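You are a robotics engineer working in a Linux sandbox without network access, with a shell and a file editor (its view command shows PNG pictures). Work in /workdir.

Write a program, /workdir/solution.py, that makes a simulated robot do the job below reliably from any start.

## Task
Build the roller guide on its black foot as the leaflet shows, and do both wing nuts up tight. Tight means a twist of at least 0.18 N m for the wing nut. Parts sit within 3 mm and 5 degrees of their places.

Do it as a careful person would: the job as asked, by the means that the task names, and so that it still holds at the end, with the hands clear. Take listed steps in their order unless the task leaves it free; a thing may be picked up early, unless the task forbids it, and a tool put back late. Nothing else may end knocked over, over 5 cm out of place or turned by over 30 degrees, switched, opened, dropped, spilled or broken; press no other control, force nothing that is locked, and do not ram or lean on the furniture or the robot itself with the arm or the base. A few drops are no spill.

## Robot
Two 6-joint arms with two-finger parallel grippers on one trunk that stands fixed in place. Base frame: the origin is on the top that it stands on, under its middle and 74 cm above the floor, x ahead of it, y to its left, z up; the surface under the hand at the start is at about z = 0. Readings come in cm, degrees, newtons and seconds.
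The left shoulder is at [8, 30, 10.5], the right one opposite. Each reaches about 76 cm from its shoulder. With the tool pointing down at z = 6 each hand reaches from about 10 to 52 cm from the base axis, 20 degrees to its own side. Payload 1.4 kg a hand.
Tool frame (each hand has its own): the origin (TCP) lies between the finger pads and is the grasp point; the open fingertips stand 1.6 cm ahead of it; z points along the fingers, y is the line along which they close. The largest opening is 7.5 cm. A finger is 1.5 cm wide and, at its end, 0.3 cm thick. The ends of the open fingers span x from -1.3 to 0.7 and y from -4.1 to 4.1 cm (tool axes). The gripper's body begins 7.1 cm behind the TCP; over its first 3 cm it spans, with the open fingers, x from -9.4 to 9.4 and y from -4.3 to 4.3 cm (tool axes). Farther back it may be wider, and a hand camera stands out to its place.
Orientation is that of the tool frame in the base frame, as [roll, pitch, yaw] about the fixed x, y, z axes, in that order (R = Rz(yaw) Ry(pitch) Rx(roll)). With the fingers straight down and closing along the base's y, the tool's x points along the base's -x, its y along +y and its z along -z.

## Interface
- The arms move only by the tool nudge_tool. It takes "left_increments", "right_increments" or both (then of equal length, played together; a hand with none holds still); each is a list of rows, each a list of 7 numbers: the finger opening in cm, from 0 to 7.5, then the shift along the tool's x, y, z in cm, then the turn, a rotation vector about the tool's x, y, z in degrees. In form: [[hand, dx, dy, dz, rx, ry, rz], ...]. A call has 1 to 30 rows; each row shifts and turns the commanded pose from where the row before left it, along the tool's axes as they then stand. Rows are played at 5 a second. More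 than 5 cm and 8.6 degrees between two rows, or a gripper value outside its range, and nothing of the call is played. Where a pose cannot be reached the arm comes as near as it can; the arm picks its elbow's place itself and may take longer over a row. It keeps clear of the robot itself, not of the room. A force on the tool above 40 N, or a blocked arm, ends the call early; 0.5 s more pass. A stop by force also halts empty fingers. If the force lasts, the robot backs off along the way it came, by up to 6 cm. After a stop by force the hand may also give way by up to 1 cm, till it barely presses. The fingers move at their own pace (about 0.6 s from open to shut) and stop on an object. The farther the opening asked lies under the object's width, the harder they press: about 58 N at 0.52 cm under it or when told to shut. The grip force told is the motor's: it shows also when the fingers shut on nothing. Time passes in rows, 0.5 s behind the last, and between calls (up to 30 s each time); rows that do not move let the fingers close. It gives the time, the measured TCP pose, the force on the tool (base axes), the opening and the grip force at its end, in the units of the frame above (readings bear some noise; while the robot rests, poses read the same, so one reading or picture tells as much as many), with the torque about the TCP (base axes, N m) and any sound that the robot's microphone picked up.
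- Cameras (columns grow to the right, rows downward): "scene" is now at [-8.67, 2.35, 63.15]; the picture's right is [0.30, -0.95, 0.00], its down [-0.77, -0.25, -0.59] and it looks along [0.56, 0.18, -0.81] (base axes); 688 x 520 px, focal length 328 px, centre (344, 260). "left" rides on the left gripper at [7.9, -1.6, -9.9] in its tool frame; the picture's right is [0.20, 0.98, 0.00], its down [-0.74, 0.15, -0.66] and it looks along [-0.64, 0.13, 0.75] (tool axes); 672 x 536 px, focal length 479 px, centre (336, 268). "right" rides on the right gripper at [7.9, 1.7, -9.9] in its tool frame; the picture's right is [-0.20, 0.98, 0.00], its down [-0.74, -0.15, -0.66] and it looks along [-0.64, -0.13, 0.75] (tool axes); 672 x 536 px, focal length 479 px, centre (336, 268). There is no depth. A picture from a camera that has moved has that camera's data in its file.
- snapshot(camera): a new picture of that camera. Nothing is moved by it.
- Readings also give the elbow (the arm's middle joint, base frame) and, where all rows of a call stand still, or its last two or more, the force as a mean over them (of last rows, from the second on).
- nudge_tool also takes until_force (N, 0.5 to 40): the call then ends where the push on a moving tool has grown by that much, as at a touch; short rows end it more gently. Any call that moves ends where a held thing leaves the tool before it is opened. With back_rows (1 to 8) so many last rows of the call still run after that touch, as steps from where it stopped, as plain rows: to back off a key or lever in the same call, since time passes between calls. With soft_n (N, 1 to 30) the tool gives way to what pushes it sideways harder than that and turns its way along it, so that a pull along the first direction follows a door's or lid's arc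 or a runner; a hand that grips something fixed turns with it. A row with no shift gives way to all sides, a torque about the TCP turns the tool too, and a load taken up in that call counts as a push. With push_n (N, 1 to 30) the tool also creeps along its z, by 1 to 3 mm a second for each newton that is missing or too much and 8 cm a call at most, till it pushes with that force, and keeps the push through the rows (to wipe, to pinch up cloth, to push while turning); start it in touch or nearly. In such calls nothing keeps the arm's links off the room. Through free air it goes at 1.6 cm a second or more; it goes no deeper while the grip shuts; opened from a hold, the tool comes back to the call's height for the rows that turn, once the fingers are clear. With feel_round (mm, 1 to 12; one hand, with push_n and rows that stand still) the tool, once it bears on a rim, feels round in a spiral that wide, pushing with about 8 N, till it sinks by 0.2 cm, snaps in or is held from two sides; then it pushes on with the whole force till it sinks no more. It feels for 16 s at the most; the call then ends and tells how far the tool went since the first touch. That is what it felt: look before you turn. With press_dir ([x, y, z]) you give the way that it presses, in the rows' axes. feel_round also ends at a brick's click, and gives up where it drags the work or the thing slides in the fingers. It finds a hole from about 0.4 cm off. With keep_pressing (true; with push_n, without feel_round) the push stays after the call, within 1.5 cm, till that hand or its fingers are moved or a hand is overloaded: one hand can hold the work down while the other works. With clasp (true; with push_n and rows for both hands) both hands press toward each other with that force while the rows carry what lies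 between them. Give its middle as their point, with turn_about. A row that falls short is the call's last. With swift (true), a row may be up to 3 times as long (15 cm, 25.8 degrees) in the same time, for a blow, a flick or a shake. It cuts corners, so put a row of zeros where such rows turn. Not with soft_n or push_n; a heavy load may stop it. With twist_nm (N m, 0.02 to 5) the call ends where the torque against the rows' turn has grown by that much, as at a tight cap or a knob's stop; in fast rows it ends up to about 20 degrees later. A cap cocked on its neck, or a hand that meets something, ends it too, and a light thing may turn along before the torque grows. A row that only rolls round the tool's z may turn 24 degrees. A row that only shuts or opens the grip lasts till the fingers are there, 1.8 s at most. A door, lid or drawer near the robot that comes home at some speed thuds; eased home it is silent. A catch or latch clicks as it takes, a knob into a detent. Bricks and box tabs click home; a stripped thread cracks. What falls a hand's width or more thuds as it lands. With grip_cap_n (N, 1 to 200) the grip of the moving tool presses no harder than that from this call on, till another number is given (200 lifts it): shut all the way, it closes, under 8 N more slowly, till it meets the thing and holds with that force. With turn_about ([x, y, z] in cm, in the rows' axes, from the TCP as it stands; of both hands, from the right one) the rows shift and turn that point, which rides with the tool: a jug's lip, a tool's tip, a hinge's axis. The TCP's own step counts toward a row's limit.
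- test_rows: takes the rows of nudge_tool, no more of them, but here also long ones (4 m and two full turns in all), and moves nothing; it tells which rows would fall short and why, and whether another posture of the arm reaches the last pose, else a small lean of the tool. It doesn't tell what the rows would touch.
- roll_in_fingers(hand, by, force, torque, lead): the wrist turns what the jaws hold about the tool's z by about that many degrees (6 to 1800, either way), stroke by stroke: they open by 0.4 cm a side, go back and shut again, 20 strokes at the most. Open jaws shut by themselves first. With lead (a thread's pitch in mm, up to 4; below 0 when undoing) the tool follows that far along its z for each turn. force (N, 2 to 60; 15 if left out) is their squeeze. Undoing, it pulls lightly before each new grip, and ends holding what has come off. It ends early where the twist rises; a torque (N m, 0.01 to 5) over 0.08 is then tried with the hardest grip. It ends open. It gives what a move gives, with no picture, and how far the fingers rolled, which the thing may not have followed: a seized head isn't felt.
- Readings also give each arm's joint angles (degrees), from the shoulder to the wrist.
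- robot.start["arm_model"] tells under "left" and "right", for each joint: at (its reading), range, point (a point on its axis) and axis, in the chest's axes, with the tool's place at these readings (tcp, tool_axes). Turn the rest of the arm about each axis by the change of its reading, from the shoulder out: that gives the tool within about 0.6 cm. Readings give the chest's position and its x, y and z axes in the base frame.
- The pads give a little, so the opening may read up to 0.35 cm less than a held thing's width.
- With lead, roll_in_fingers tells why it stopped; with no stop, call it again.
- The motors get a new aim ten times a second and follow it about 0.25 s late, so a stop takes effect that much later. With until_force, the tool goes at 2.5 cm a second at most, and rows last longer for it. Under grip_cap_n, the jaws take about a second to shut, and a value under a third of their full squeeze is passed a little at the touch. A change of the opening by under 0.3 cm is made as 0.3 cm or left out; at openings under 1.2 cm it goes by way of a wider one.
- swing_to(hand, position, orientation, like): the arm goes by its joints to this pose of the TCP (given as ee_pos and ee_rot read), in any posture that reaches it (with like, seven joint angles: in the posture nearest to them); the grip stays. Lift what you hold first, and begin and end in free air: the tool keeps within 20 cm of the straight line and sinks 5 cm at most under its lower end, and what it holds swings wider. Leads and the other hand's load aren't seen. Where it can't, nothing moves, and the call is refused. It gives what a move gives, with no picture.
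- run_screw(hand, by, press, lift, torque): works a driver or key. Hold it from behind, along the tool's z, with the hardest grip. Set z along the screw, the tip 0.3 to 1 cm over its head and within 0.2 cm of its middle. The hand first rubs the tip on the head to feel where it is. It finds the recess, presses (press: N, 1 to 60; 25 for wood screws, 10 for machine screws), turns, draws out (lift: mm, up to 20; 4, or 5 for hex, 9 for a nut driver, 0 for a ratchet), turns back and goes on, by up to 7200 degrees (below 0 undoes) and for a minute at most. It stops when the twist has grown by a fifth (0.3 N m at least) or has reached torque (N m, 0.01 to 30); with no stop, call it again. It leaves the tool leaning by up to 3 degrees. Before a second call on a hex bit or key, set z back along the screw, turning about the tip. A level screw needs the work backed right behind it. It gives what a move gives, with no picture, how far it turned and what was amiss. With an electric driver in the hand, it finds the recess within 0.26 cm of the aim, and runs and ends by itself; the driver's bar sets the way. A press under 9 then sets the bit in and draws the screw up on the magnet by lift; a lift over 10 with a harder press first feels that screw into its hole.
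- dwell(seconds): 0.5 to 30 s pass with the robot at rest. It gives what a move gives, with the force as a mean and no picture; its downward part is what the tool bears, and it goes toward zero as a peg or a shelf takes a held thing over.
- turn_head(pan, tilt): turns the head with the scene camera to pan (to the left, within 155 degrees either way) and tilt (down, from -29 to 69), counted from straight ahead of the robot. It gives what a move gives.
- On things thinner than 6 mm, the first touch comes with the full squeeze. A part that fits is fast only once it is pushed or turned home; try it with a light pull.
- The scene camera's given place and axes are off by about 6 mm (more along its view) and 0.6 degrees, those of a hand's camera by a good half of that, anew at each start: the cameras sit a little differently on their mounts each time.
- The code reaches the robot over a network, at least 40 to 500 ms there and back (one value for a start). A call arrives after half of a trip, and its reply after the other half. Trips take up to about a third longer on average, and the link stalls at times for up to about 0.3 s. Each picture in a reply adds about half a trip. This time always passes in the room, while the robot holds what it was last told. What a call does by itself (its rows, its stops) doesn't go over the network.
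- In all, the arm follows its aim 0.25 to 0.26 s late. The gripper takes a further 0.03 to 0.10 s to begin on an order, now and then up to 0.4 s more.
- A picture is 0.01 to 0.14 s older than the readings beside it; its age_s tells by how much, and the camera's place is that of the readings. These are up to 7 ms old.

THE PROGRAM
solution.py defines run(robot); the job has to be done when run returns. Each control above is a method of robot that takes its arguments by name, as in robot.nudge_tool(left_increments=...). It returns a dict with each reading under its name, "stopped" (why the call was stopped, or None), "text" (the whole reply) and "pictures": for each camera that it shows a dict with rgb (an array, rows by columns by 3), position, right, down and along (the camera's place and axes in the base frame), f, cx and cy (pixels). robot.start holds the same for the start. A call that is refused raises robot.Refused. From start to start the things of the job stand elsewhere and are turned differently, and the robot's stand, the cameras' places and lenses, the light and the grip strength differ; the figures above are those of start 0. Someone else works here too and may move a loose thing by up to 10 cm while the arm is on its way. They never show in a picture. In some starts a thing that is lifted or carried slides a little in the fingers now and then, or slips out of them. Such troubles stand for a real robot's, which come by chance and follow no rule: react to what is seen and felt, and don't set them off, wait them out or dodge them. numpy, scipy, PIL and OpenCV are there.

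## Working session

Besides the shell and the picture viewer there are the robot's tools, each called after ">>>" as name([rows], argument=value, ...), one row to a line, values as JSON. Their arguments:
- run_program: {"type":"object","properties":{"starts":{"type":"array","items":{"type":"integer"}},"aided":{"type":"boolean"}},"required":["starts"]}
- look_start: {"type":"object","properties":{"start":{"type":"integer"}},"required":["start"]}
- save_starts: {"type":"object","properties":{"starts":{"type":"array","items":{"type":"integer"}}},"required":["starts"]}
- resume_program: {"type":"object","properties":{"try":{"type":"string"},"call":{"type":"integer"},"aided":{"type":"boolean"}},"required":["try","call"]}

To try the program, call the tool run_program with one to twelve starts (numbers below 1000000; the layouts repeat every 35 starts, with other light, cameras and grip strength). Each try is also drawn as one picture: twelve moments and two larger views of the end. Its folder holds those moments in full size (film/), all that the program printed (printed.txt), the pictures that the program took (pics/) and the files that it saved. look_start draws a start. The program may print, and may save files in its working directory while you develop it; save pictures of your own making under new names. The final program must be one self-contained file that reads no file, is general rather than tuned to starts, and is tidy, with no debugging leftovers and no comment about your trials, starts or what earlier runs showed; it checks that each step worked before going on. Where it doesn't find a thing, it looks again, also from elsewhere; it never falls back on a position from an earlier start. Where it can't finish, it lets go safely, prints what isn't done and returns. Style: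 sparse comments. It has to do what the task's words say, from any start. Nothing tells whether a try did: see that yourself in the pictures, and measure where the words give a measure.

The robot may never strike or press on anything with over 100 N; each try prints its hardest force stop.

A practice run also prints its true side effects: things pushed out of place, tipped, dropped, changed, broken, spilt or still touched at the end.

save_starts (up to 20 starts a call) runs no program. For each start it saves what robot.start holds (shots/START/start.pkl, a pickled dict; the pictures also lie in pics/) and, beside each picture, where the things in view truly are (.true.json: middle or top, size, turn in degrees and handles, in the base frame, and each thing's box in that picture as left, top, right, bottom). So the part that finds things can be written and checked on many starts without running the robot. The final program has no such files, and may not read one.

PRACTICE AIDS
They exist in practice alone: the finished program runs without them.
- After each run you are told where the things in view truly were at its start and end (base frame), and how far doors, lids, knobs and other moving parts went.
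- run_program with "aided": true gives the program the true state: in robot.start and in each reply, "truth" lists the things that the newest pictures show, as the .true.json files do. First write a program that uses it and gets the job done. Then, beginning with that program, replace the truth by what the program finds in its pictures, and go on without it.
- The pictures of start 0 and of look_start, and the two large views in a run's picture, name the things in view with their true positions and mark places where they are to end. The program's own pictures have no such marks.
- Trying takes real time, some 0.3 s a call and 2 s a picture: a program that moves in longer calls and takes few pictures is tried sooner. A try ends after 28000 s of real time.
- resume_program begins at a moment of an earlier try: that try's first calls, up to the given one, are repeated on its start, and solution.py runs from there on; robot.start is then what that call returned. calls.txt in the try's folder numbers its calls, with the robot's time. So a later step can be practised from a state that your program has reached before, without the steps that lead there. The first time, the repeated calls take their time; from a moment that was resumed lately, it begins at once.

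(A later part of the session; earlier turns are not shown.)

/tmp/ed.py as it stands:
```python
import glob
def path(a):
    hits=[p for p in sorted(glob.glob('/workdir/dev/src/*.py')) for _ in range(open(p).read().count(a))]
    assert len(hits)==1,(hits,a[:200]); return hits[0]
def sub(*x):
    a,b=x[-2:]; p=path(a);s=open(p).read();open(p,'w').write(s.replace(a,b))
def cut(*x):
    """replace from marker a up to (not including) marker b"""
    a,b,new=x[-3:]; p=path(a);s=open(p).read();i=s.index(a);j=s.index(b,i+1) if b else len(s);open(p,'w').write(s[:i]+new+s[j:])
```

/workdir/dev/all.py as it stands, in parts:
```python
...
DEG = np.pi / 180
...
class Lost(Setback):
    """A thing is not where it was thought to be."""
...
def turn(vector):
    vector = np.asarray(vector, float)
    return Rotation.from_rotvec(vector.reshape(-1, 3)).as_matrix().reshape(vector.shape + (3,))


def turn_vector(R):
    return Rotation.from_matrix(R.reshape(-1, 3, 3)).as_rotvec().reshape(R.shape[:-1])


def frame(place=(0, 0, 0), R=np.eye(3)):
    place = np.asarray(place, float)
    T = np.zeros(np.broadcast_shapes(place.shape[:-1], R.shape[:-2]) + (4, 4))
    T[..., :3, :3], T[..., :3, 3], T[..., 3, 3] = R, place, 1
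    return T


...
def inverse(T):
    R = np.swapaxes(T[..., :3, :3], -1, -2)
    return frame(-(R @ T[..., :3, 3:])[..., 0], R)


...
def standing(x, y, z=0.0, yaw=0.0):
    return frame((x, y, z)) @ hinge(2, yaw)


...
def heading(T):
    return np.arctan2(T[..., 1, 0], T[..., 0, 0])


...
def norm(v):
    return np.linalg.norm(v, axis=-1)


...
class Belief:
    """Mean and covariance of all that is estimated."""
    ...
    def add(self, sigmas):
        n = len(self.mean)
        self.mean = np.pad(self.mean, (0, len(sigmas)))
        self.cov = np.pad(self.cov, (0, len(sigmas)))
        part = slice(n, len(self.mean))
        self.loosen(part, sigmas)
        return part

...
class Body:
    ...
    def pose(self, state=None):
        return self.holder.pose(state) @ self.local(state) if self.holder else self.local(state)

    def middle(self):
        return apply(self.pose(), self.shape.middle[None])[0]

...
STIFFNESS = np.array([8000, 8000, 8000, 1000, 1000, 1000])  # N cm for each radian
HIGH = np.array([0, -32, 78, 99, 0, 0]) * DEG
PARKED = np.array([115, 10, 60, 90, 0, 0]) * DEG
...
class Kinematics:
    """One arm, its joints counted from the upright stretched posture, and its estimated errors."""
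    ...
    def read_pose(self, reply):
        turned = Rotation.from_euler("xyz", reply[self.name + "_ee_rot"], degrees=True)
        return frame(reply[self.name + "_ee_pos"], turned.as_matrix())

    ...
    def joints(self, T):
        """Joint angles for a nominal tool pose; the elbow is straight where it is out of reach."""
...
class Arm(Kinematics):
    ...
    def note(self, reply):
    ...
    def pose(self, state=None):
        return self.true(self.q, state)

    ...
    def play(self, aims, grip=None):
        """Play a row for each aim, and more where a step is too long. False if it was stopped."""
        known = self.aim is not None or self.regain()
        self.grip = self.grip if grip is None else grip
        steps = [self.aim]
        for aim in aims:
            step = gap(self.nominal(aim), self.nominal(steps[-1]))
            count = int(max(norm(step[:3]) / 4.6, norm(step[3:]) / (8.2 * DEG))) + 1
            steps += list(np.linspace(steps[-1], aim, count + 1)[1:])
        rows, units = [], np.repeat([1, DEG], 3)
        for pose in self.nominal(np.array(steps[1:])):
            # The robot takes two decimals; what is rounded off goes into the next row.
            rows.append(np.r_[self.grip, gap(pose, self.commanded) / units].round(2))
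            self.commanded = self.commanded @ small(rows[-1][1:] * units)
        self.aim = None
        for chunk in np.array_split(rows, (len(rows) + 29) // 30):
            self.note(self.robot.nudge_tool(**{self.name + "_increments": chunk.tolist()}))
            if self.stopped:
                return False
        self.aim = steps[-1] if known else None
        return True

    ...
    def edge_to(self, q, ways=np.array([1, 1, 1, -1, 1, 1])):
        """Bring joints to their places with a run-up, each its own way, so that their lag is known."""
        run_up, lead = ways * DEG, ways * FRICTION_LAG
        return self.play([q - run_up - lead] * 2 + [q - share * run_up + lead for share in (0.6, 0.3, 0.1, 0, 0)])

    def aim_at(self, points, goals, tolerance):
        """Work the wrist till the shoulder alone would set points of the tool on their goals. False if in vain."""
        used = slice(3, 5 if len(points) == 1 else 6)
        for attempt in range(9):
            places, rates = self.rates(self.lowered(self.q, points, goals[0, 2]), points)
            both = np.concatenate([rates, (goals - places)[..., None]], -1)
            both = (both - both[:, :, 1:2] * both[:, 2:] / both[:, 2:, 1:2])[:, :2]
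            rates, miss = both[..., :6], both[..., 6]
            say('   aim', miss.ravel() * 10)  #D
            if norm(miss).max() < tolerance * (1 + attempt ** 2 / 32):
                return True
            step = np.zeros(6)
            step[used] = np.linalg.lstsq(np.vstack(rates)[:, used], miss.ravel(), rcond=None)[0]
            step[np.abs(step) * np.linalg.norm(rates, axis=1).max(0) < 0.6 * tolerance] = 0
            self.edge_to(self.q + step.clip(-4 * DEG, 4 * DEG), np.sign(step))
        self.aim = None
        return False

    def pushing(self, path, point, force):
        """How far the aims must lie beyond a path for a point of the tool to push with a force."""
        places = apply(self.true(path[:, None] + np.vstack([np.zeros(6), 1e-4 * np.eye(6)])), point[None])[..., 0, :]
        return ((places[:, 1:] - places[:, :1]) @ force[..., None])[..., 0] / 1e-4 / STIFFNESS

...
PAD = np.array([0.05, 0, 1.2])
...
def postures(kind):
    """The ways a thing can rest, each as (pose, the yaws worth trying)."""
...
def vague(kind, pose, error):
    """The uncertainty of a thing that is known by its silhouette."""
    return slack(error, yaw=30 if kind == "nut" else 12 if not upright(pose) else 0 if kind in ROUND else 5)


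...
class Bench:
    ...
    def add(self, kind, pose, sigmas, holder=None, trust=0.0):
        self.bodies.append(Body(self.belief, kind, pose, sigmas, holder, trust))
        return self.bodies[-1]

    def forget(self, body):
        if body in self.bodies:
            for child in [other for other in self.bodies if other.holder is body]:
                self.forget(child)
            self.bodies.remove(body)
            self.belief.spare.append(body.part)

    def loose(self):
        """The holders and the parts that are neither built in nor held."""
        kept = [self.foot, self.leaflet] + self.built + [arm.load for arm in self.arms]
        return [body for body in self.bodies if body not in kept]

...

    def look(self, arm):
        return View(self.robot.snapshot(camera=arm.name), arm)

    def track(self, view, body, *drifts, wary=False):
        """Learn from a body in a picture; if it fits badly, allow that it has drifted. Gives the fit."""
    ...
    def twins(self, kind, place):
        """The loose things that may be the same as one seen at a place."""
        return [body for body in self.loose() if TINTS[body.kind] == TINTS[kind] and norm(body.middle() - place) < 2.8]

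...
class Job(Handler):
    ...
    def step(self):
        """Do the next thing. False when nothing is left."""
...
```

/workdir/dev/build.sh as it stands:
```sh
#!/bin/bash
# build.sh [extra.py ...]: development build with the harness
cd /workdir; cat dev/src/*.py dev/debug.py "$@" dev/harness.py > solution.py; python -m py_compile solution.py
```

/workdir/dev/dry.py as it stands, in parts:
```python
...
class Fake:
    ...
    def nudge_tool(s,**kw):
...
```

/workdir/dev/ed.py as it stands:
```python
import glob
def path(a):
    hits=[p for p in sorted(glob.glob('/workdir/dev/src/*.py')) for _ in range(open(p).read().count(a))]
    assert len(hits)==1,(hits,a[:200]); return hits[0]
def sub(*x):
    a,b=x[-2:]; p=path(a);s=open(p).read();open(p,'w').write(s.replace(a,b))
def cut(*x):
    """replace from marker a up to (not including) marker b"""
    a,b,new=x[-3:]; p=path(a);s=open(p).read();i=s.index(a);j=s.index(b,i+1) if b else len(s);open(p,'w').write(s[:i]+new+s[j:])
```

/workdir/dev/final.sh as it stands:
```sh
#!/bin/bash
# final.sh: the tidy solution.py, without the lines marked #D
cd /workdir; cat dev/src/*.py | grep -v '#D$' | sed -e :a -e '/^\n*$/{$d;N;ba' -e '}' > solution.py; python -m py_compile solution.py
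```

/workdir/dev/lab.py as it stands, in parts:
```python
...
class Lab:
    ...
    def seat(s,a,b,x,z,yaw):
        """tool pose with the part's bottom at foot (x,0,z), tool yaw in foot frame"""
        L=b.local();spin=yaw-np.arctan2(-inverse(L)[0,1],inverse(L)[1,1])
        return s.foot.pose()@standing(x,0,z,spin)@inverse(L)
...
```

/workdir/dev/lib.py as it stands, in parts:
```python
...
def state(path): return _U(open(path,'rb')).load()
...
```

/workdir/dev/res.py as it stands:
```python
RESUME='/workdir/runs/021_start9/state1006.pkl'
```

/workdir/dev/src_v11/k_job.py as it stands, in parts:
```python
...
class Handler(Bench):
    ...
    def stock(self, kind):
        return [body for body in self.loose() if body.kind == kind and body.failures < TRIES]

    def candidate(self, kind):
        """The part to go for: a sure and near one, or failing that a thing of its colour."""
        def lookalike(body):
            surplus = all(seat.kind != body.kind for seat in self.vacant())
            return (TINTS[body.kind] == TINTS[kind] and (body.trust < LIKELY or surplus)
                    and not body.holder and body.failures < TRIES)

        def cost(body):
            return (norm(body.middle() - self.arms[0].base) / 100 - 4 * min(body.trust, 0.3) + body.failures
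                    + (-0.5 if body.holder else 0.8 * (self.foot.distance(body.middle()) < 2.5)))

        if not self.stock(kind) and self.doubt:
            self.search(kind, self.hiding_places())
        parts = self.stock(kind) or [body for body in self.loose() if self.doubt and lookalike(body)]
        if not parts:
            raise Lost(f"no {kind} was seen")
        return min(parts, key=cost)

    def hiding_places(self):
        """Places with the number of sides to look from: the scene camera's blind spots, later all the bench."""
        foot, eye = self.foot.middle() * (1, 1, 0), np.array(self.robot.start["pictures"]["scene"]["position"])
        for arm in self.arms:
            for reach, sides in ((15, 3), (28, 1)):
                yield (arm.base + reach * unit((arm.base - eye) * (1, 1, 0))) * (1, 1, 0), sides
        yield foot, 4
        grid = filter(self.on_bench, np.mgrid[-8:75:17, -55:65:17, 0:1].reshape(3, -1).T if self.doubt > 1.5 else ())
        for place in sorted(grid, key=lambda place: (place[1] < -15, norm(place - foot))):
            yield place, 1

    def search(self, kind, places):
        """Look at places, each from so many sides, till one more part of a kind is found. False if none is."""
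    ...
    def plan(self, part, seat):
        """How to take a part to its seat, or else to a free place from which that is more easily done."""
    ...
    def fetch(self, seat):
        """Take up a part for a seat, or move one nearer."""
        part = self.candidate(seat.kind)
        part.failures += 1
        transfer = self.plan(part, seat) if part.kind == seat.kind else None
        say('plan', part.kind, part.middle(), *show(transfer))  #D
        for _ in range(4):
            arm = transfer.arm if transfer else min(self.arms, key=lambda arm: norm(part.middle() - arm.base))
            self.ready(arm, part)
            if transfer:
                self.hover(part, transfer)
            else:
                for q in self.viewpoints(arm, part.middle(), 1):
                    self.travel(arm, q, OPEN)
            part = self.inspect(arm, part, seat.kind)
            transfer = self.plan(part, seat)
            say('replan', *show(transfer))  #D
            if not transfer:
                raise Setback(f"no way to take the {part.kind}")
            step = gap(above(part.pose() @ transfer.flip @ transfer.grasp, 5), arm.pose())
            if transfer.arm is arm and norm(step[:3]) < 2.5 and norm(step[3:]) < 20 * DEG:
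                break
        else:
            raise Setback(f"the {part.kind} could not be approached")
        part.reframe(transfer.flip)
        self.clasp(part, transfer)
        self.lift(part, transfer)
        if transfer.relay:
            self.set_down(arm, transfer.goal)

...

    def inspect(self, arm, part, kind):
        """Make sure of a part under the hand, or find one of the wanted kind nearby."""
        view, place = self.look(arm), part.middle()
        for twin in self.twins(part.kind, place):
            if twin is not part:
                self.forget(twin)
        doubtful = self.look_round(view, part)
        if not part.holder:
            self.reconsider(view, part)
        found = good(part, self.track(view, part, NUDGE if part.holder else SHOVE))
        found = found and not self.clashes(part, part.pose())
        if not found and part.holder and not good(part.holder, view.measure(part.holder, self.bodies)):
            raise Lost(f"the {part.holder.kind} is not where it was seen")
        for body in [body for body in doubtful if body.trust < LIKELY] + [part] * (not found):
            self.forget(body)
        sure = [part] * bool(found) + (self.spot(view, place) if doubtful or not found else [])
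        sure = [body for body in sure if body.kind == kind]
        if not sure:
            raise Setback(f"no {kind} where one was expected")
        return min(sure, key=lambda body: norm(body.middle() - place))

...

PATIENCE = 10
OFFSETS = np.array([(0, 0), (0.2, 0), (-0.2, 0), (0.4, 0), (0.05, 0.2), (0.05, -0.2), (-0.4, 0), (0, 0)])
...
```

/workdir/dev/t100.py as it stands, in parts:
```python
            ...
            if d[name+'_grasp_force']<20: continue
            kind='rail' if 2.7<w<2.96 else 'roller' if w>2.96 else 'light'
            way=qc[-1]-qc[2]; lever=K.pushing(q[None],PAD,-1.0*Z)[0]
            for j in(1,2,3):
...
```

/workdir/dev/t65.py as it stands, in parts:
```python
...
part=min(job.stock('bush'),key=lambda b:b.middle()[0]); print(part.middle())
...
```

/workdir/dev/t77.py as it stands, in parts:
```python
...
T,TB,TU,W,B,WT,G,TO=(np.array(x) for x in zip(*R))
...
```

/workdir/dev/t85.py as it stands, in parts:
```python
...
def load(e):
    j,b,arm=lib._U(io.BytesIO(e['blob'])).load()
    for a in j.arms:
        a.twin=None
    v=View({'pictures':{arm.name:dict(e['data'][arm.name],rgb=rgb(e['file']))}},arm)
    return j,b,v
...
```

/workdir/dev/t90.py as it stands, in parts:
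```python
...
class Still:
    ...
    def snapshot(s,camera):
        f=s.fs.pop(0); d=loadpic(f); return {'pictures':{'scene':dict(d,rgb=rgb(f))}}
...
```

```bash
cd /workdir/dev && export OMP_NUM_THREADS=1; sed -i 's/lever=K.pushing(q\[None\],PAD,-1.0\*Z)\[0\]/lever=Arm.pushing(K,q[None],PAD,-1.0*Z)[0]/' t100.py; python t100.py & cat > t102.py <<'E'
from replay import *
import glob
for run in sorted(glob.glob('../runs/047_*'))+['../runs/048_start1012']:
    L=pickle.load(open(run+'/log.pkl','rb')); st=dict(L[0]); st['pictures']={c:dict(p,rgb=np.full((40,40,3),128,np.uint8)) for c,p in st['pictures'].items()}
    K={n:Kinematics(st,n,Belief()) for n in('left','right')}; out=[]; alls=[]
    for d in L:
        if 'left_ee_pos' in d: last=d
        for c,p in d['pictures'].items():
            if c in K and d['call']=='snapshot':
                k=K[c]; axes=np.array([p['right'],p['down'],p['along']]).T; T=frame(p['position'],turn(turn_vector(axes)))
                q=k.joints(k.read_pose(last)); q2=k.joints(T@inverse(k.nominal_mount)); dq=(q2-q)/DEG; e=norm((T-k.read_pose(last)@k.nominal_mount)[:3,3]); alls.append(e)
                if e>.42 or (d['n'] in(209,243,213,252) and '047_start1012' in run): out.append('%d:%.2f q2=%d %s'%(d['n'],e,q[2]/DEG,dq[1:4].round(1)))
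    print(run[8:],np.percentile(alls,[50,90,99]).round(2),len(out),*out[:14],sep='  ')
E
python t102.py; wait
```

```text
047_start1012  [0.09 0.16 0.22]  4  209:0.10 q2=22 [ 0.5 -1.   0.5]  213:0.03 q2=23 [ 0.3 -0.6  0.3]  243:0.12 q2=24 [ 0.6 -1.2  0.6]  252:0.51 q2=23 [ 0.5 -1.9  0.8]
047_start1043  [0.07 0.11 0.16]  0
047_start1046  [0.07 0.14 0.17]  0
047_start1055  [0.08 0.14 0.21]  0
047_start1061  [0.07 0.15 0.21]  0
047_start1063  [0.06 0.13 0.19]  0
047_start1081  [0.1  0.22 0.26]  0
047_start1096  [0.07 0.13 0.19]  0
048_start1012  [0.12 0.31 0.39]  0
('light', 1) 204 mean 0.06 lever 0.21 deg/N  -> weight 0.48 N, extra lag 0.06, rms 0.21, up share 0.88
('light', 2) 241 mean 0.28 lever 0.19 deg/N  -> weight 0.76 N, extra lag -0.14, rms 0.27, up share 1.00
('light', 3) 587 mean -0.03 lever 0.12 deg/N  -> weight 0.23 N, extra lag -0.08, rms 0.22, up share 0.13
('roller', 1) 74 mean 0.28 lever 0.24 deg/N  -> weight 1.08 N, extra lag -0.04, rms 0.27, up share 0.89
('roller', 2) 75 mean 0.46 lever 0.21 deg/N  -> weight 3.80 N, extra lag 0.35, rms 0.45, up share 1.00
('roller', 3) 366 mean 0.31 lever 0.33 deg/N  -> weight 1.14 N, extra lag -0.06, rms 0.31, up share 0.07
```

```bash
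cd /workdir/dev && export OMP_NUM_THREADS=1; sed -i "s/kind='rail' if 2.7<w<2.96 else 'roller' if w>2.96 else 'light'/kind='%.1f'%(round(w*10)\/10) if w>2.6 else 'light'/" t100.py; python t100.py & cat > t103.py <<'E'
from lib import *
import glob
for run in sorted(glob.glob('../runs/047_start10[69][16]')):
    for f in sorted(glob.glob(run+'/state*.pkl'),key=lambda f:int(f.split('state')[-1][:-4]))[::5]:
        j=state(f); b=j.leaflet; print(f[8:],b.pose()[:2,3].round(1),round(heading(b.pose())/DEG,1),b.trust,j.foot.pose()[:2,3].round(1))
E
python t103.py; grep -h "see leaflet" ../runs/047_start1061/say.txt | cut -c1-100 | head -12; wait; cat t90.py | head -30; cat t94.py | head -40
```

```text
047_start1061/state048.pkl [47.4 12.2] -0.8 3.0 [19.4 11.9]
047_start1061/state150.pkl [47.5 12.5] -0.1 3.0 [19.6 11.9]
047_start1061/state254.pkl [47.1 12.4] -0.2 3.0 [19.3 11.8]
047_start1061/state1229.pkl [47.2 12.6] -0.2 3.0 [19.4 11.9]
047_start1061/state1525.pkl [47.1 12.6] -0.1 3.0 [19.  11.8]
047_start1096/state050.pkl [49.8 11.8] 0.3 3.0 [20.3 12.6]
047_start1096/state156.pkl [49.8 11.7] 0.4 3.0 [20.2 12.7]
047_start1096/state262.pkl [49.6 11.5] 0.4 3.0 [20.2 12.7]
047_start1096/state401.pkl [49.5 11.4] 0.2 3.0 [20.1 12.6]
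047_start1096/state694.pkl [49.6 11.4] 0.3 3.0 [20.  12.2]
 28   71    see leaflet 0.80/257/3.4 [15.  -1.6  0.  -0.3 -0.   5.5] 
('3.0', 1) 1 mean 0.08 lever 0.19 deg/N  -> weight 0.01 N, extra lag -0.07, rms 0.00, up share 1.00
('3.0', 2) 1 mean 0.30 lever 0.25 deg/N  -> weight 0.07 N, extra lag -0.28, rms 0.00, up share 1.00
('3.0', 3) 2 mean -0.03 lever 0.55 deg/N  -> weight 6.22 N, extra lag -3.43, rms 0.00, up share 0.00
('3.1', 1) 69 mean 0.28 lever 0.25 deg/N  -> weight 1.08 N, extra lag -0.03, rms 0.28, up share 0.88
('3.1', 2) 70 mean 0.46 lever 0.21 deg/N  -> weight 4.13 N, extra lag 0.42, rms 0.46, up share 1.00
('3.1', 3) 332 mean 0.33 lever 0.34 deg/N  -> weight 1.12 N, extra lag -0.05, rms 0.31, up share 0.07
('3.7', 1) 4 mean 0.34 lever 0.18 deg/N  -> weight 147.19 N, extra lag 25.70, rms 0.06, up share 1.00
('3.7', 2) 4 mean 0.49 lever 0.20 deg/N  -> weight -413.60 N, extra lag -81.88, rms 0.07, up share 1.00
('3.7', 3) 32 mean 0.03 lever 0.15 deg/N  -> weight 0.56 N, extra lag -0.08, rms 0.24, up share 0.09
('light', 1) 204 mean 0.06 lever 0.21 deg/N  -> weight 0.48 N, extra lag 0.06, rms 0.21, up share 0.88
('light', 2) 241 mean 0.28 lever 0.19 deg/N  -> weight 0.76 N, extra lag -0.14, rms 0.27, up share 1.00
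('light', 3) 587 mean -0.03 lever 0.12 deg/N  -> weight 0.23 N, extra lag -0.08, rms 0.22, up share 0.13
"""offline survey from a run's first three scene pictures (no log needed)"""
from lib import *
import lib,time
A=pickle.load(open('/workdir/dev/layouts.pkl','rb'))
def loadpic(f):
    d=json.load(open(f[:-3]+'json')); return d
class Still:
    class Refused(Exception):pass
    def __init__(s,run,n):
        s.start=start(n if glob.glob(f'/workdir/shots/{n}') else n%35); s.fs=sorted((f for f in glob.glob(run+'/pics/*scene.png') if '/000_' not in f),key=lambda f:int(f.split('/')[-1].split('_')[0]))
    def turn_head(s,**k): pass
    def snapshot(s,camera):
        f=s.fs.pop(0); d=loadpic(f); return {'pictures':{'scene':dict(d,rgb=rgb(f))}}
def surveyed(run):
    n=int(run.split('start')[-1]); j=Job(Still(run,n)); j.park=lambda a:None
    for a in j.arms: a.q=PARKED*(np.sign(a.base[1]),1,1,1,1,1)
    j.survey(); return j,n
if __name__=='__main__':
    print(loadpic('/workdir/runs/039_start109/pics/011_scene.png'))
    j,n=surveyed(sys.argv[1])
"""survey against the true layouts, over all runs: t94.py part parts"""
from t90 import *
lib.say=lambda *a:None
runs={}
for r in sorted(glob.glob('/workdir/runs/0*_start*')):
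    if int(r.split('/')[-1][:3])>=21 and len(glob.glob(r+'/pics/*scene.png'))>=4 and not glob.glob(r+'/resum*'):
        fs=Still(r,0).fs
        if abs(loadpic(fs[0])['right'][0]-.707)<.03 and abs(loadpic(fs[2])['right'][0]+.707)<.03 and int(fs[0].split('/')[-1].split('_')[0])<20: runs[int(r.split('start')[-1])]=r
def score(s):
    j,n=surveyed(runs[s])
    T=[(NAMES[k],np.array(t['centre'])) for k,L in A[s%35].items() for t in L]
    B=[b for b in j.bodies if b.kind in GRIPS or b.kind=='foot']
    miss=['%s(%.0f,%.0f)'%(k[:3],*p[:2]) for k,p in T if not any(b.kind==k and norm(b.middle()-p)<3 for b in B)]
    extra=['%s(%.0f,%.0f)%.1f'%(b.kind[:3],*b.middle()[:2],b.trust) for b in B if b.trust>GUESSED and not any(b.kind==k and norm(b.middle()-p)<3 for k,p in T)]
    print(s,'M',*miss,'| X',*extra,flush=True)
if __name__=='__main__':
    a=sys.argv[1:]
    for s in (sorted(runs)[int(a[0][1:])::2] if a[0][0]=='p' else map(int,a)): score(s)
```

```bash
cd /workdir/dev && cat res.sh && python - <<'E'
from ed import *
sub('''        self.grip = self.grip if grip is None else grip
        steps = [self.aim]
''','''        self.grip = self.grip if grip is None else grip
        if self.load and self.load.kind == "rail":
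            aims = aims + self.pushing(np.array(aims), PAD, RAIL_WEIGHT * Z)
        steps = [self.aim]
''')
sub('''HIGH = np.array([0, -32''','''RAIL_WEIGHT = 1.4  # N
HIGH = np.array([0, -32''')
cut('''        if not self.stock(kind) and self.doubt:
            self.search(kind, self.hiding_places())''','''    def hiding_places''','''        if not self.stock(kind) and self.doubt:
            alike = min(filter(lookalike, self.loose()), key=cost, default=None)
            if alike:
                self.forget(alike)
                pose = standing(*alike.middle()[:2]) @ postures(kind)[0][0]
                return self.add(kind, pose, vague(kind, pose, 1.1), trust=alike.trust)
            self.search(kind, self.hiding_places())
        if not self.stock(kind):
            raise Lost(f"no {kind} was seen")
        return min(self.stock(kind), key=cost)

''')
sub("transfer = self.plan(part, seat) if part.kind == seat.kind else None","transfer = self.plan(part, seat)")
sub("part = self.inspect(arm, part, seat.kind)","part = self.inspect(arm, part)")
sub('''    def inspect(self, arm, part, kind):
        """Make sure of a part under the hand, or find one of the wanted kind nearby."""
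        view, place = self.look(arm), part.middle()
        for twin in self.twins(part.kind, place):''','''    def inspect(self, arm, part):
        """Make sure of a part under the hand, or find one of its kind nearby."""
        view, place, kind = self.look(arm), part.middle(), part.kind
        for twin in self.twins(kind, place):''')
sub("PATIENCE = 10","PATIENCE = 14")
E
sed -n '/def candidate/,/def hiding_places/p' src/k_job.py
cat > x_lag.py <<'E'
RESUME='/workdir/runs/047_start1012/state239.pkl'
def run(robot):
    def grey():
        p = robot.snapshot(camera='left')['pictures']['left']
        return np.float32(p['rgb']).mean(2)[:240], p
    from PIL import Image
    old = np.float32(Image.open('/workdir/runs/047_start1012/pics/281_left.png').convert('RGB')).mean(2)[:240]
    def show(tag):
        g, p = grey(); print(tag, np.round(cv2.phaseCorrelate(g, old)[0], 1), p['position'], p['along'], p['age_s'])
    show('first'); show('second')
    r = robot.dwell(seconds=1.0); print(r['left_joint angles'], r['left_mean force']); show('dwelt')
    for dz in (-0.2, 0.2, -0.5, 0.5, -1.0, 1.0):
        r = robot.nudge_tool(left_increments=[[3, 0, 0, dz / 2, 0, 0, 0]] * 2 + [[3, 0, 0, 0, 0, 0, 0]] * 2); print(r['left_joint angles'], r['left_mean force']); show(dz)
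E
cd .. && dev/build.sh dev/x_lag.py
```

```text
#!/bin/bash
# res.sh state.pkl : build that resumes from a saved state
echo "RESUME='/workdir/$1'" > /workdir/dev/res.py; /workdir/dev/build.sh dev/res.py "${@:2}"
    def candidate(self, kind):
        """The part to go for: a sure and near one, or failing that a thing of its colour."""
        def lookalike(body):
            surplus = all(seat.kind != body.kind for seat in self.vacant())
            return (TINTS[body.kind] == TINTS[kind] and (body.trust < LIKELY or surplus)
                    and not body.holder and body.failures < TRIES)

        def cost(body):
            return (norm(body.middle() - self.arms[0].base) / 100 - 4 * min(body.trust, 0.3) + body.failures
                    + (-0.5 if body.holder else 0.8 * (self.foot.distance(body.middle()) < 2.5)))

        if not self.stock(kind) and self.doubt:
            alike = min(filter(lookalike, self.loose()), key=cost, default=None)
            if alike:
                self.forget(alike)
                pose = standing(*alike.middle()[:2]) @ postures(kind)[0][0]
                return self.add(kind, pose, vague(kind, pose, 1.1), trust=alike.trust)
            self.search(kind, self.hiding_places())
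        if not self.stock(kind):
            raise Lost(f"no {kind} was seen")
        return min(self.stock(kind), key=cost)

    def hiding_places(self):
```

>>> resume_program(try="047_start1012", call=242, aided=true)

```text
start 1012: the program ran to its end; ended at 488 s after 16 calls; force stops 0; side effects: none; picture: runs/050_start1012/film.png
truly, at the start (base frame, cm): guide foot middle [36.9, 30.7, 3.4], turned -33.0 degrees; thrust washer middle [61.4, 38.9, 1.9], turned -136.0 degrees; bronze bush middle [61.3, 16.5, 1.4], turned 128.0 degrees; guide roller middle [52.3, 19.8, 1.3], turned 116.0 degrees; steel axle middle [68.3, 23.8, 3.1], turned -148.0 degrees; thrust washer middle [57.8, 35.4, 1.9], turned -136.0 degrees; bronze bush middle [74.4, 34.4, 1.4], turned 30.0 degrees; guide roller middle [28.5, -23.2, 1.3], turned 49.0 degrees; thrust washer middle [54.3, 31.9, 1.9], turned -136.0 degrees; bronze bush middle [48.7, 23.0, 1.4], turned 17.0 degrees; guide roller middle [25.4, 9.7, 1.3], turned 166.0 degrees; top rail middle [49.1, 7.7, 0.6], turned -129.0 degrees; spacer middle [21.9, 18.6, 1.6], turned -161.0 degrees; spacer middle [16.9, -3.1, 1.6], turned -152.0 degrees; wing nut middle [12.3, -11.0, 0.9], turned 63.0 degrees; wing nut middle [34.3, -3.2, 0.9], turned 166.0 degrees
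truly, at the end (base frame, cm): guide foot middle [36.9, 30.7, 3.4], turned -33.0 degrees; steel axle middle [33.9, 32.6, 3.1], turned -93.0 degrees; thrust washer middle [33.9, 32.7, 1.8], turned -153.0 degrees; bronze bush middle [36.9, 30.7, 3.3], turned 115.0 degrees; guide roller middle [52.3, 19.8, 1.3], turned 116.0 degrees; steel axle middle [36.9, 30.7, 3.1], turned -154.0 degrees; thrust washer middle [36.9, 30.7, 1.8], turned -168.0 degrees; bronze bush middle [74.4, 34.4, 1.4], turned 30.0 degrees; guide roller middle [28.5, -23.2, 1.3], turned 49.0 degrees; steel axle middle [39.9, 28.8, 3.1], turned -153.0 degrees; thrust washer middle [39.9, 28.8, 1.8], turned -153.0 degrees; bronze bush middle [39.9, 28.8, 3.3], turned -46.0 degrees; guide roller middle [25.4, 9.7, 1.3], turned 166.0 degrees; top rail middle [49.1, 7.7, 0.6], turned -129.0 degrees; spacer middle [21.9, 18.6, 1.6], turned -161.0 degrees; spacer middle [16.9, -3.1, 1.6], turned -152.0 degrees
first [ 0.5 -0. ] [60.14 33.85  9.44] [0.988 0.094 0.121] 0.04
second [0.5 0. ] [60.14 33.85  9.43] [0.988 0.094 0.121] 0.049
[-5.8, 58.5, 0.0, 37.4, 26.9, 83.1, -4.2] [-10.38, -1.29, -2.19]
dwelt [ 0.5 -0. ] [60.4  33.89  9.89] [0.986 0.094 0.135] 0.044
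[-5.8, 59.2, 0.0, 37.9, 27.7, 83.1, -4.2] [8.65, 0.5, 1.17]
-0.2 [0.3 0.5] [59.99 33.9   8.93] [0.99  0.095 0.101] 0.035
[-5.8, 58.7, 0.0, 37.9, 27.2, 83.1, -4.2] [-7.17, -0.92, -1.62]
0.2 [ 0.5 -0.1] [60.16 33.89  9.45] [0.989 0.094 0.118] 0.027
[-5.9, 59.2, 0.0, 39.1, 27.8, 83.0, -4.2] [10.43, 0.51, 0.94]
-0.5 [ 0.5 -0.1] [59.64 33.9   8.27] [0.992 0.095 0.077] 0.032
[-5.9, 58.6, 0.0, 37.1, 27.1, 83.0, -4.2] [-11.37, -1.76, -2.02]
0.5 [0.4 0. ] [60.4  33.96  9.97] [0.986 0.094 0.136] 0.023
[-5.9, 57.0, 0.0, 42.0, 26.7, 83.0, -4.2] [11.7, 0.84, 1.75]
-1.0 [0.5 0. ] [59.27 33.92  8.89] [0.992 0.095 0.086] 0.038
[-5.9, 58.2, 0.0, 38.8, 26.3, 83.0, -4.2] [-12.81, -1.58, -2.65]
1.0 [ 0.5 -0.1] [60.22 33.95  9.49] [0.988 0.094 0.126] 0.02
 16  488 cpu 0.29
```

```bash
cd /workdir/dev && cat > t104.py <<'E'
import sys,glob,json,numpy as np,cv2
from PIL import Image
for f in sys.argv[1:]:
    a=np.float32(Image.open(f).convert('RGB'))+6; m=(np.log(a[...,0]/a[...,1])>.5)&(a[...,0]>90); m[260:]=0
    n,l,s,c=cv2.connectedComponentsWithStats(m.view(np.uint8)); 
    d=json.load(open(f[:-3]+'json'))
    if n>1:
        k=1+s[1:,4].argmax(); P=np.array([74.4,34.4,1.4]) if d['position'][0]>55 else np.array([61.3,16.5,1.4]); v=P-d['position']; z=v@d['along']
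        pr=np.array([v@d['right'],v@d['down']])/z*d['f']+(d['cx'],d['cy'])
        print(f[8:],c[k].round(1),'pred',pr.round(1),'diff',(c[k]-pr).round(1),d.get('age_s'))
E
python t104.py ../runs/047_start1012/pics/{281,292}_left.png $(ls ../runs/050_start1012/pics/*left.png | tail -10) ../runs/049_start1012/pics/{006,007,008,010,017,018,021}_left.png ../runs/047_start1012/pics/{243,248}_left.png ../runs/049_start1012/pics/{027,028}_left.png
```

```text
047_start1012/pics/281_left.png [358.2  89.7] pred [369.7 -85.3] diff [-11.5 174.9] 0.02
047_start1012/pics/292_left.png [367.1  76.4] pred [ 379.5 -136.2] diff [-12.3 212.6] 0.026
050_start1012/pics/283_left.png [358.2  89.7] pred [369.6 -84.9] diff [-11.3 174.6] 0.04
050_start1012/pics/284_left.png [363.3  58.9] pred [369.5 -84.5] diff [ -6.2 143.4] 0.049
050_start1012/pics/286_left.png [366.8  38.4] pred [ 374.1 -119.9] diff [ -7.3 158.2] 0.044
050_start1012/pics/288_left.png [356.3  84.9] pred [361.6 -48.8] diff [ -5.3 133.7] 0.035
050_start1012/pics/290_left.png [360.9  55.4] pred [367.9 -83.5] diff [ -7.  138.9] 0.027
050_start1012/pics/292_left.png [349.1 122.7] pred [353.6  -3.6] diff [ -4.4 126.3] 0.032
050_start1012/pics/294_left.png [363.4  36.6] pred [ 372.2 -124.7] diff [ -8.7 161.2] 0.023
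050_start1012/pics/297_left.png [350.8  97.7] pred [355.9 -24.3] diff [ -5.  121.9] 0.038
050_start1012/pics/299_left.png [359.5  46.1] pred [367.4 -93.2] diff [ -7.9 139.3] 0.02
049_start1012/pics/006_left.png [352.8  95.6] pred [357.  -19.5] diff [ -4.3 115.1] 0.032
049_start1012/pics/007_left.png [352.8  95.5] pred [357.1 -20.1] diff [ -4.3 115.6] 0.021
049_start1012/pics/008_left.png [352.8  95.5] pred [357.1 -20.1] diff [ -4.4 115.6] 0.044
049_start1012/pics/010_left.png [352.5  94.3] pred [356.7 -21.7] diff [ -4.1 116. ] 0.038
049_start1012/pics/017_left.png [376.5  84.9] pred [383.5 -32.4] diff [ -7.  117.3] 0.02
049_start1012/pics/018_left.png [376.6  84.8] pred [383.5 -32.5] diff [ -7.  117.2] 0.033
049_start1012/pics/021_left.png [376.4  83.7] pred [383.4 -33.8] diff [ -7.  117.5] 0.05
047_start1012/pics/243_left.png [630.3  37.4] pred [423.3  74.1] diff [207.  -36.6] 0.03
047_start1012/pics/248_left.png [330.4  86.4] pred [408.5  48.4] diff [-78.1  38.1] 0.036
049_start1012/pics/027_left.png [636.8  91.5] pred [386.2 164. ] diff [250.6 -72.5] 0.022
049_start1012/pics/028_left.png [636.7  91.1] pred [386.2 163.9] diff [250.5 -72.9] 0.022
```

```bash
cd /workdir/dev && python - <<'E'
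from ed import *
sub('''    def look(self, arm):
        return''','''    def look(self, arm):
        if arm.q[2] < 38 * DEG:  # a stretched arm is slow to come to rest
            arm.note(self.robot.dwell(seconds=1.0))
        return''')
E
cat dry.py | head -60; cat res.sh; ls ../runs/047_start1063/state* ../runs/047_start1061/state* | tr '\n' ' ' | sed 's#../runs/047_start##g'
```

```text
"""dry run: ideal perception, kinematic robot with friction play"""
import sys; sys.path.insert(0,'dev')
import lib
from t18 import *
import types, traceback
OUT=[]
def _say(*a): OUT.append(' '.join('%.2f'%x if isinstance(x,float) else str(x) for x in a))
lib.say=_say; lib.truly=lambda *a:None
class Fake:
    class Refused(Exception):pass
    def __init__(s,st):
        s.start=st; s.k={h:Kinematics(st,h,Belief()) for h in('left','right')}
        s.C={h:k.read_pose(st) for h,k in s.k.items()}; s.q={h:k.joints(s.C[h]) for h,k in s.k.items()}
        s.w={'left':7.5,'right':7.5}; s.t=0; s.n=0; s.pics=0; s.target=0; s.twist=0
    def reply(s,short=False):
        s.n+=1; r={'stopped':None}
        if short: r['hand out of reach']=1
        for h,k in s.k.items():
            T=k.nominal(s.q[h]); r.update({h+'_ee_pos':T[:3,3],h+'_ee_rot':Rotation.from_matrix(T[:3,:3]).as_euler('xyz',degrees=True),h+'_width':s.w[h],h+'_contact_force':[0,0,0],h+'_wrist_torque':[0,0,s.twist],h+'_joint angles':[0]*7})
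        return r
    def swing_to(s,hand,position,orientation,like):
        s.C[hand]=frame(position,Rotation.from_euler('xyz',orientation,degrees=True).as_matrix()); s.q[hand]=s.k[hand].joints(s.C[hand]); s.t+=1; return s.reply()
    def nudge_tool(s,**kw):
        short=False
        for h,k in s.k.items():
            for r in kw.get(h+'_increments',[]):
                assert norm(np.array(r[1:4]))<=5 and norm(np.array(r[4:]))<=8.6 and 0<=r[0]<=7.5,r
                s.C[h]=s.C[h]@small(np.array(r[1:])*np.repeat([1,DEG],3)); a=k.joints(s.C[h]); s.t+=.2
                over=np.maximum(a-k.high,k.low-a)
                if over.max()>3*DEG or norm(gap(k.nominal(a),s.C[h])[:3])>1: short=True; _say('SHORT',(over/DEG).round(),norm(gap(k.nominal(a),s.C[h])[:3]))
                if self_gap(k,a,s.w[h])+k.shyness<0: short=True; _say('SHORT guard',self_gap(k,a,s.w[h])+k.shyness)
                s.q[h]=s.q[h].clip(a-FRICTION_LAG,a+FRICTION_LAG).clip(k.low,k.high); s.w[h]=r[0] or s.target
        s.t+=.8; return s.reply(short)
GOODFIT=types.SimpleNamespace(score=np.float64(.9),share=np.float64(1),length=np.float64(300))
class Dry(Job):
    def survey(s):
        for a in s.arms: s.park(a)
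        if s.foot: return
        s.leaflet=s.add('leaflet',s.L,slack(.1))
        for k,P in s.T:
            if k=='foot': s.enter(Sighting(3,k,P),.1)
            else: s.add(k,P,slack(.1),trust=3)
    def spot(s,*a): pass
    def reconsider(s,*a): pass
    def look(s,arm): s.robot.pics+=1; s.robot.t+=.3; return types.SimpleNamespace(q=arm.q,measure=lambda *a:GOODFIT)
    def track(s,view,body,*d,wary=False): return GOODFIT
    def clasp(s,part,tr): s.robot.target=tr.width-.1; return Job.clasp(s,part,tr)
    def half_turn(s,arm,nut,stroke):
        s.robot.target=1.25; s.robot.twist=.6*(nut.turned>11.5*np.pi); return Job.half_turn(s,arm,nut,stroke)
def holders(s):
    out=[]
    for t in truth(s):
        if t['name']=='thrust washer' and 'b' not in out: pass
    return out
if __name__=='__main__':
  for s in (map(int,sys.argv[1:]) if sys.argv[1:] else range(35)):
    OUT.clear(); st=start(s); r=Fake(st); t=time.time(); j=Dry(r); j.T=layout(s); j.L=find_leaflet(Picture(st['pictures']['scene']))[1]
    n={k:sum(x.kind==k for x in SEATS)-sum(x[0]==k for x in j.T) for k in GRIPS}
    res='done'; rng=np.random.default_rng(s)
    for k,v in n.items():
#!/bin/bash
# res.sh state.pkl : build that resumes from a saved state
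echo "RESUME='/workdir/$1'" > /workdir/dev/res.py; /workdir/dev/build.sh dev/res.py "${@:2}"
1061/state048.pkl 1061/state075.pkl 1061/state095.pkl 1061/state1157.pkl 1061/state116.pkl 1061/state1189.pkl 1061/state1229.pkl 1061/state133.pkl 1061/state1356.pkl 1061/state1369.pkl 1061/state1387.pkl 1061/state150.pkl 1061/state1511.pkl 1061/state1525.pkl 1061/state1537.pkl 1061/state172.pkl 1061/state190.pkl 1061/state207.pkl 1061/state233.pkl 1061/state254.pkl 1061/state296.pkl 1061/state379.pkl 1063/state048.pkl 1063/state073.pkl 1063/state094.pkl 1063/state116.pkl 1063/state134.pkl 1063/state152.pkl 1063/state171.pkl 1063/state188.pkl 1063/state206.pkl 1063/state235.pkl 1063/state252.pkl 1063/state277.pkl 1063/state304.pkl 1063/state329.pkl 1063/state562.pkl 1063/state578.pkl 1063/state703.pkl 1063/state732.pkl 1063/state751.pkl 1063/state872.pkl 1063/state884.pkl 1063/state896.pkl 
```

```bash
cd /workdir && dev/res.sh runs/047_start1012/state239.pkl
```

```text
(no output)
```

```bash
cd /workdir && export OMP_NUM_THREADS=1 && cp -r dev/src dev/src_v12 && dev/final.sh && python dev/unused.py; timeout 200 python dev/dry.py 11 2>&1 | tail -3 | cut -c1-300; dev/build.sh
```

```text
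unused ['run']
A nut holds against 0.60 N m.
A nut holds against 0.60 N m.
11 | done | 40s sim 2013 calls 792 pics 249 asks 0 relays 2 | SETBACK the rail did not go on | SETBACK the rail has to be taken anew
```

```bash
cd /workdir/dev && python - <<'E'
from ed import *
sub('''        used = slice(3, 5 if len(points) == 1 else 6)
''','''        used, bias = slice(3, 5 if len(points) == 1 else 6), np.zeros(6)
''')
sub('''            self.edge_to(self.q + step.clip(-4 * DEG, 4 * DEG), np.sign(step))
''','''            goal = self.q + step.clip(-4 * DEG, 4 * DEG)
            self.edge_to(goal + bias, np.sign(step))
            bias[used] += 0.35 * (goal - self.q)[used]
''')
E
cd /workdir; export OMP_NUM_THREADS=1; rm -rf dev/src_v12; cp -r dev/src dev/src_v12; timeout 200 python dev/dry.py 11 2>&1 | tail -1 | cut -c1-300; dev/build.sh
```

```text
11 | done | 38s sim 1355 calls 499 pics 182 asks 0 relays 1
```

>>> run_program(starts=[1012,1061,1063,1060], aided=true)

```text
start 1012: the program ran to its end; ended at 1605 s after 814 calls; force stops 0; side effects: none; picture: runs/051_start1012/film.png
truly, at the start (base frame, cm): guide foot middle [36.9, 30.7, 3.4], turned -33.0 degrees; thrust washer middle [61.4, 38.9, 1.9], turned -136.0 degrees; bronze bush middle [61.3, 16.5, 1.4], turned 128.0 degrees; guide roller middle [52.3, 19.8, 1.3], turned 116.0 degrees; steel axle middle [68.3, 23.8, 3.1], turned -148.0 degrees; thrust washer middle [57.8, 35.4, 1.9], turned -136.0 degrees; bronze bush middle [74.4, 34.4, 1.4], turned 30.0 degrees; guide roller middle [28.5, -23.2, 1.3], turned 49.0 degrees; thrust washer middle [54.3, 31.9, 1.9], turned -136.0 degrees; bronze bush middle [48.7, 23.0, 1.4], turned 17.0 degrees; guide roller middle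 [25.4, 9.7, 1.3], turned 166.0 degrees; top rail middle [49.1, 7.7, 0.6], turned -129.0 degrees; spacer middle [21.9, 18.6, 1.6], turned -161.0 degrees; spacer middle [16.9, -3.1, 1.6], turned -152.0 degrees; wing nut middle [12.3, -11.0, 0.9], turned 63.0 degrees; wing nut middle [34.3, -3.2, 0.9], turned 166.0 degrees
truly, at the end (base frame, cm): guide foot middle [39.2, 32.4, 3.4], turned -58.0 degrees; steel axle middle [37.3, 35.4, 3.1], turned -116.0 degrees; guide roller middle [39.2, 32.3, 3.2], turned 76.0 degrees; steel axle middle [39.2, 32.4, 3.1], turned -179.0 degrees; guide roller middle [37.3, 35.4, 3.2], turned 68.0 degrees; steel axle middle [41.1, 29.3, 3.1], turned -179.0 degrees; guide roller middle [41.1, 29.3, 3.2], turned 155.0 degrees; top rail middle [39.3, 32.4, 5.4], turned 121.0 degrees; spacer middle [35.9, 37.7, 3.2], turned -89.0 degrees; wing nut middle [35.9, 37.7, 6.8], turned -141.0 degrees; collet chuck middle [-47.2, -61.0, 7.1], turned -135.0 degrees; collet chuck middle [-49.8, -53.5, 7.1], turned -135.0 degrees; collet chuck middle [-52.1, -66.0, 7.1], turned -135.0 degrees; chuck stand middle [-52.2, -61.0, 3.9], turned -135.0 degrees
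A nut holds against 0.39 N m.
Setback: the foot is not where it was
A nut holds against 0.75 N m.
A nut holds against 0.58 N m.
A nut holds against 0.80 N m.
The guide is built and both nuts are tight.
814 1605 cpu 201.08

start 1061: the program ran to its end; ended at 1499 s after 748 calls; force stops 0; side effects: none; picture: runs/051_start1061/film.png
truly, at the start (base frame, cm): guide foot middle [20.4, 12.2, 3.4], turned 128.0 degrees; steel axle middle [39.3, 40.5, 3.1], turned -78.0 degrees; bronze bush middle [38.4, 24.9, 1.4], turned -52.0 degrees; guide roller middle [14.3, -17.1, 1.3], turned 52.0 degrees; steel axle middle [40.2, 36.1, 3.1], turned -78.0 degrees; thrust washer middle [24.2, 39.4, 1.9], turned -107.0 degrees; guide roller middle [39.8, 10.7, 1.3], turned 51.0 degrees; steel axle middle [41.2, 31.7, 3.1], turned -78.0 degrees; thrust washer middle [22.7, 34.6, 1.9], turned -107.0 degrees; bronze bush middle [36.9, 17.2, 1.4], turned 127.0 degrees; guide roller middle [54.4, -13.3, 1.3], turned -15.0 degrees; top rail middle [39.0, -11.2, 0.6], turned -89.0 degrees; spacer middle [44.5, -20.5, 1.6], turned -122.0 degrees; spacer middle [45.0, 2.2, 1.6], turned 63.0 degrees; wing nut middle [38.4, 4.3, 0.9], turned -51.0 degrees; wing nut middle [28.2, -29.8, 0.9], turned 132.0 degrees
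truly, at the end (base frame, cm): guide foot middle [20.4, 12.2, 3.4], turned 121.0 degrees; guide roller middle [20.3, 12.1, 3.2], turned 38.0 degrees; guide roller middle [22.2, 9.1, 3.2], turned 50.0 degrees; steel axle middle [18.5, 15.3, 3.1], turned -114.0 degrees; guide roller middle [18.5, 15.2, 3.2], turned 60.0 degrees; top rail middle [20.4, 12.2, 5.4], turned -59.0 degrees; spacer middle [17.2, 17.6, 3.2], turned -60.0 degrees; wing nut middle [23.6, 6.8, 6.8], turned 93.0 degrees; wing nut middle [17.1, 17.6, 6.8], turned -12.0 degrees
Setback: no spacer where one was expected
Setback: no spacer where one was expected
A nut holds against 0.59 N m.
A nut holds against 0.57 N m.
A nut holds against 0.77 N m.
A nut holds against 0.65 N m.
The guide is built and both nuts are tight.
748 1499 cpu 111.05

start 1063: the program ran to its end; ended at 1499 s after 782 calls; force stops 0; side effects: none; picture: runs/051_start1063/film.png
truly, at the start (base frame, cm): guide foot middle [37.0, 22.5, 3.4], turned 180.0 degrees; steel axle middle [47.8, 44.5, 3.1], turned -80.0 degrees; guide roller middle [36.8, 11.6, 1.3], turned -28.0 degrees; thrust washer middle [28.5, 37.2, 1.9], turned -81.0 degrees; bronze bush middle [21.9, 34.8, 1.4], turned -114.0 degrees; guide roller middle [45.2, -4.3, 1.3], turned 94.0 degrees; steel axle middle [49.4, 35.6, 3.1], turned -80.0 degrees; thrust washer middle [29.3, 32.3, 1.9], turned -81.0 degrees; bronze bush middle [12.2, 20.0, 1.4], turned -113.0 degrees; guide roller middle [23.6, 20.5, 1.3], turned -179.0 degrees; top rail middle [27.1, -18.8, 0.6], turned 161.0 degrees; spacer middle [31.9, 6.2, 1.6], turned 131.0 degrees; spacer middle [38.9, -23.4, 1.6], turned -139.0 degrees; wing nut middle [28.2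, -30.8, 0.9], turned 105.0 degrees; wing nut middle [26.1, 11.4, 0.9], turned 78.0 degrees; bush board middle [31.5, 37.7, 1.0], turned -81.0 degrees
truly, at the end (base frame, cm): guide foot middle [36.6, 22.8, 3.4], turned 179.0 degrees; steel axle middle [33.0, 22.9, 3.1], turned -92.0 degrees; guide roller middle [36.6, 22.8, 3.2], turned 0.0 degrees; guide roller middle [33.0, 22.9, 3.2], turned 138.0 degrees; top rail middle [36.6, 22.9, 5.4], turned 179.0 degrees; spacer middle [30.3, 23.0, 3.2], turned -110.0 degrees; wing nut middle [30.3, 23.0, 6.8], turned 21.0 degrees
Setback: no rail where one was expected
Setback: no rail was seen
A nut holds against 0.76 N m.
A nut holds against 0.57 N m.
A nut holds against 0.60 N m.
A nut holds against 0.62 N m.
The guide is built and both nuts are tight.
782 1499 cpu 128.52

start 1060: the program ran to its end; ended at 1489 s after 763 calls; force stops 0; side effects: none; picture: runs/051_start1060/film.png
truly, at the start (base frame, cm): guide foot middle [19.6, 10.4, 3.4], turned -146.0 degrees; steel axle middle [53.7, 14.0, 3.1], turned -146.0 degrees; thrust washer middle [43.6, 27.4, 1.9], turned -132.0 degrees; bronze bush middle [26.2, 35.0, 1.4], turned -123.0 degrees; guide roller middle [43.0, -1.2, 1.3], turned -74.0 degrees; steel axle middle [50.0, 11.4, 3.1], turned -146.0 degrees; thrust washer middle [40.3, 23.7, 1.9], turned -132.0 degrees; bronze bush middle [28.3, -1.1, 1.4], turned 146.0 degrees; guide roller middle [33.9, 6.1, 1.3], turned -87.0 degrees; steel axle middle [46.3, 8.9, 3.1], turned -146.0 degrees; thrust washer middle [36.9, 20.0, 1.9], turned -132.0 degrees; bronze bush middle [50.7, 29.0, 1.4], turned 28.0 degrees; guide roller middle [11.6, -9.3, 1.3], turned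 47.0 degrees; top rail middle [23.2, -32.7, 0.6], turned 166.0 degrees; spacer middle [26.4, -20.2, 1.6], turned -29.0 degrees; spacer middle [37.0, -13.7, 1.6], turned -142.0 degrees
truly, at the end (base frame, cm): guide foot middle [19.4, 10.3, 3.4], turned -159.0 degrees; steel axle middle [22.8, 11.6, 3.1], turned -176.0 degrees; guide roller middle [22.8, 11.6, 3.2], turned -25.0 degrees; steel axle middle [19.4, 10.3, 3.1], turned 156.0 degrees; top rail middle [19.5, 10.3, 5.4], turned -160.0 degrees; spacer middle [13.5, 8.0, 3.2], turned 175.0 degrees; wing nut middle [13.5, 8.0, 6.8], turned -45.0 degrees; wing nut middle [25.3, 12.5, 6.8], turned 175.0 degrees
A nut holds against 0.55 N m.
A nut holds against 0.64 N m.
A nut holds against 0.67 N m.
A nut holds against 0.62 N m.
The guide is built and both nuts are tight.
763 1489 cpu 109.24
```

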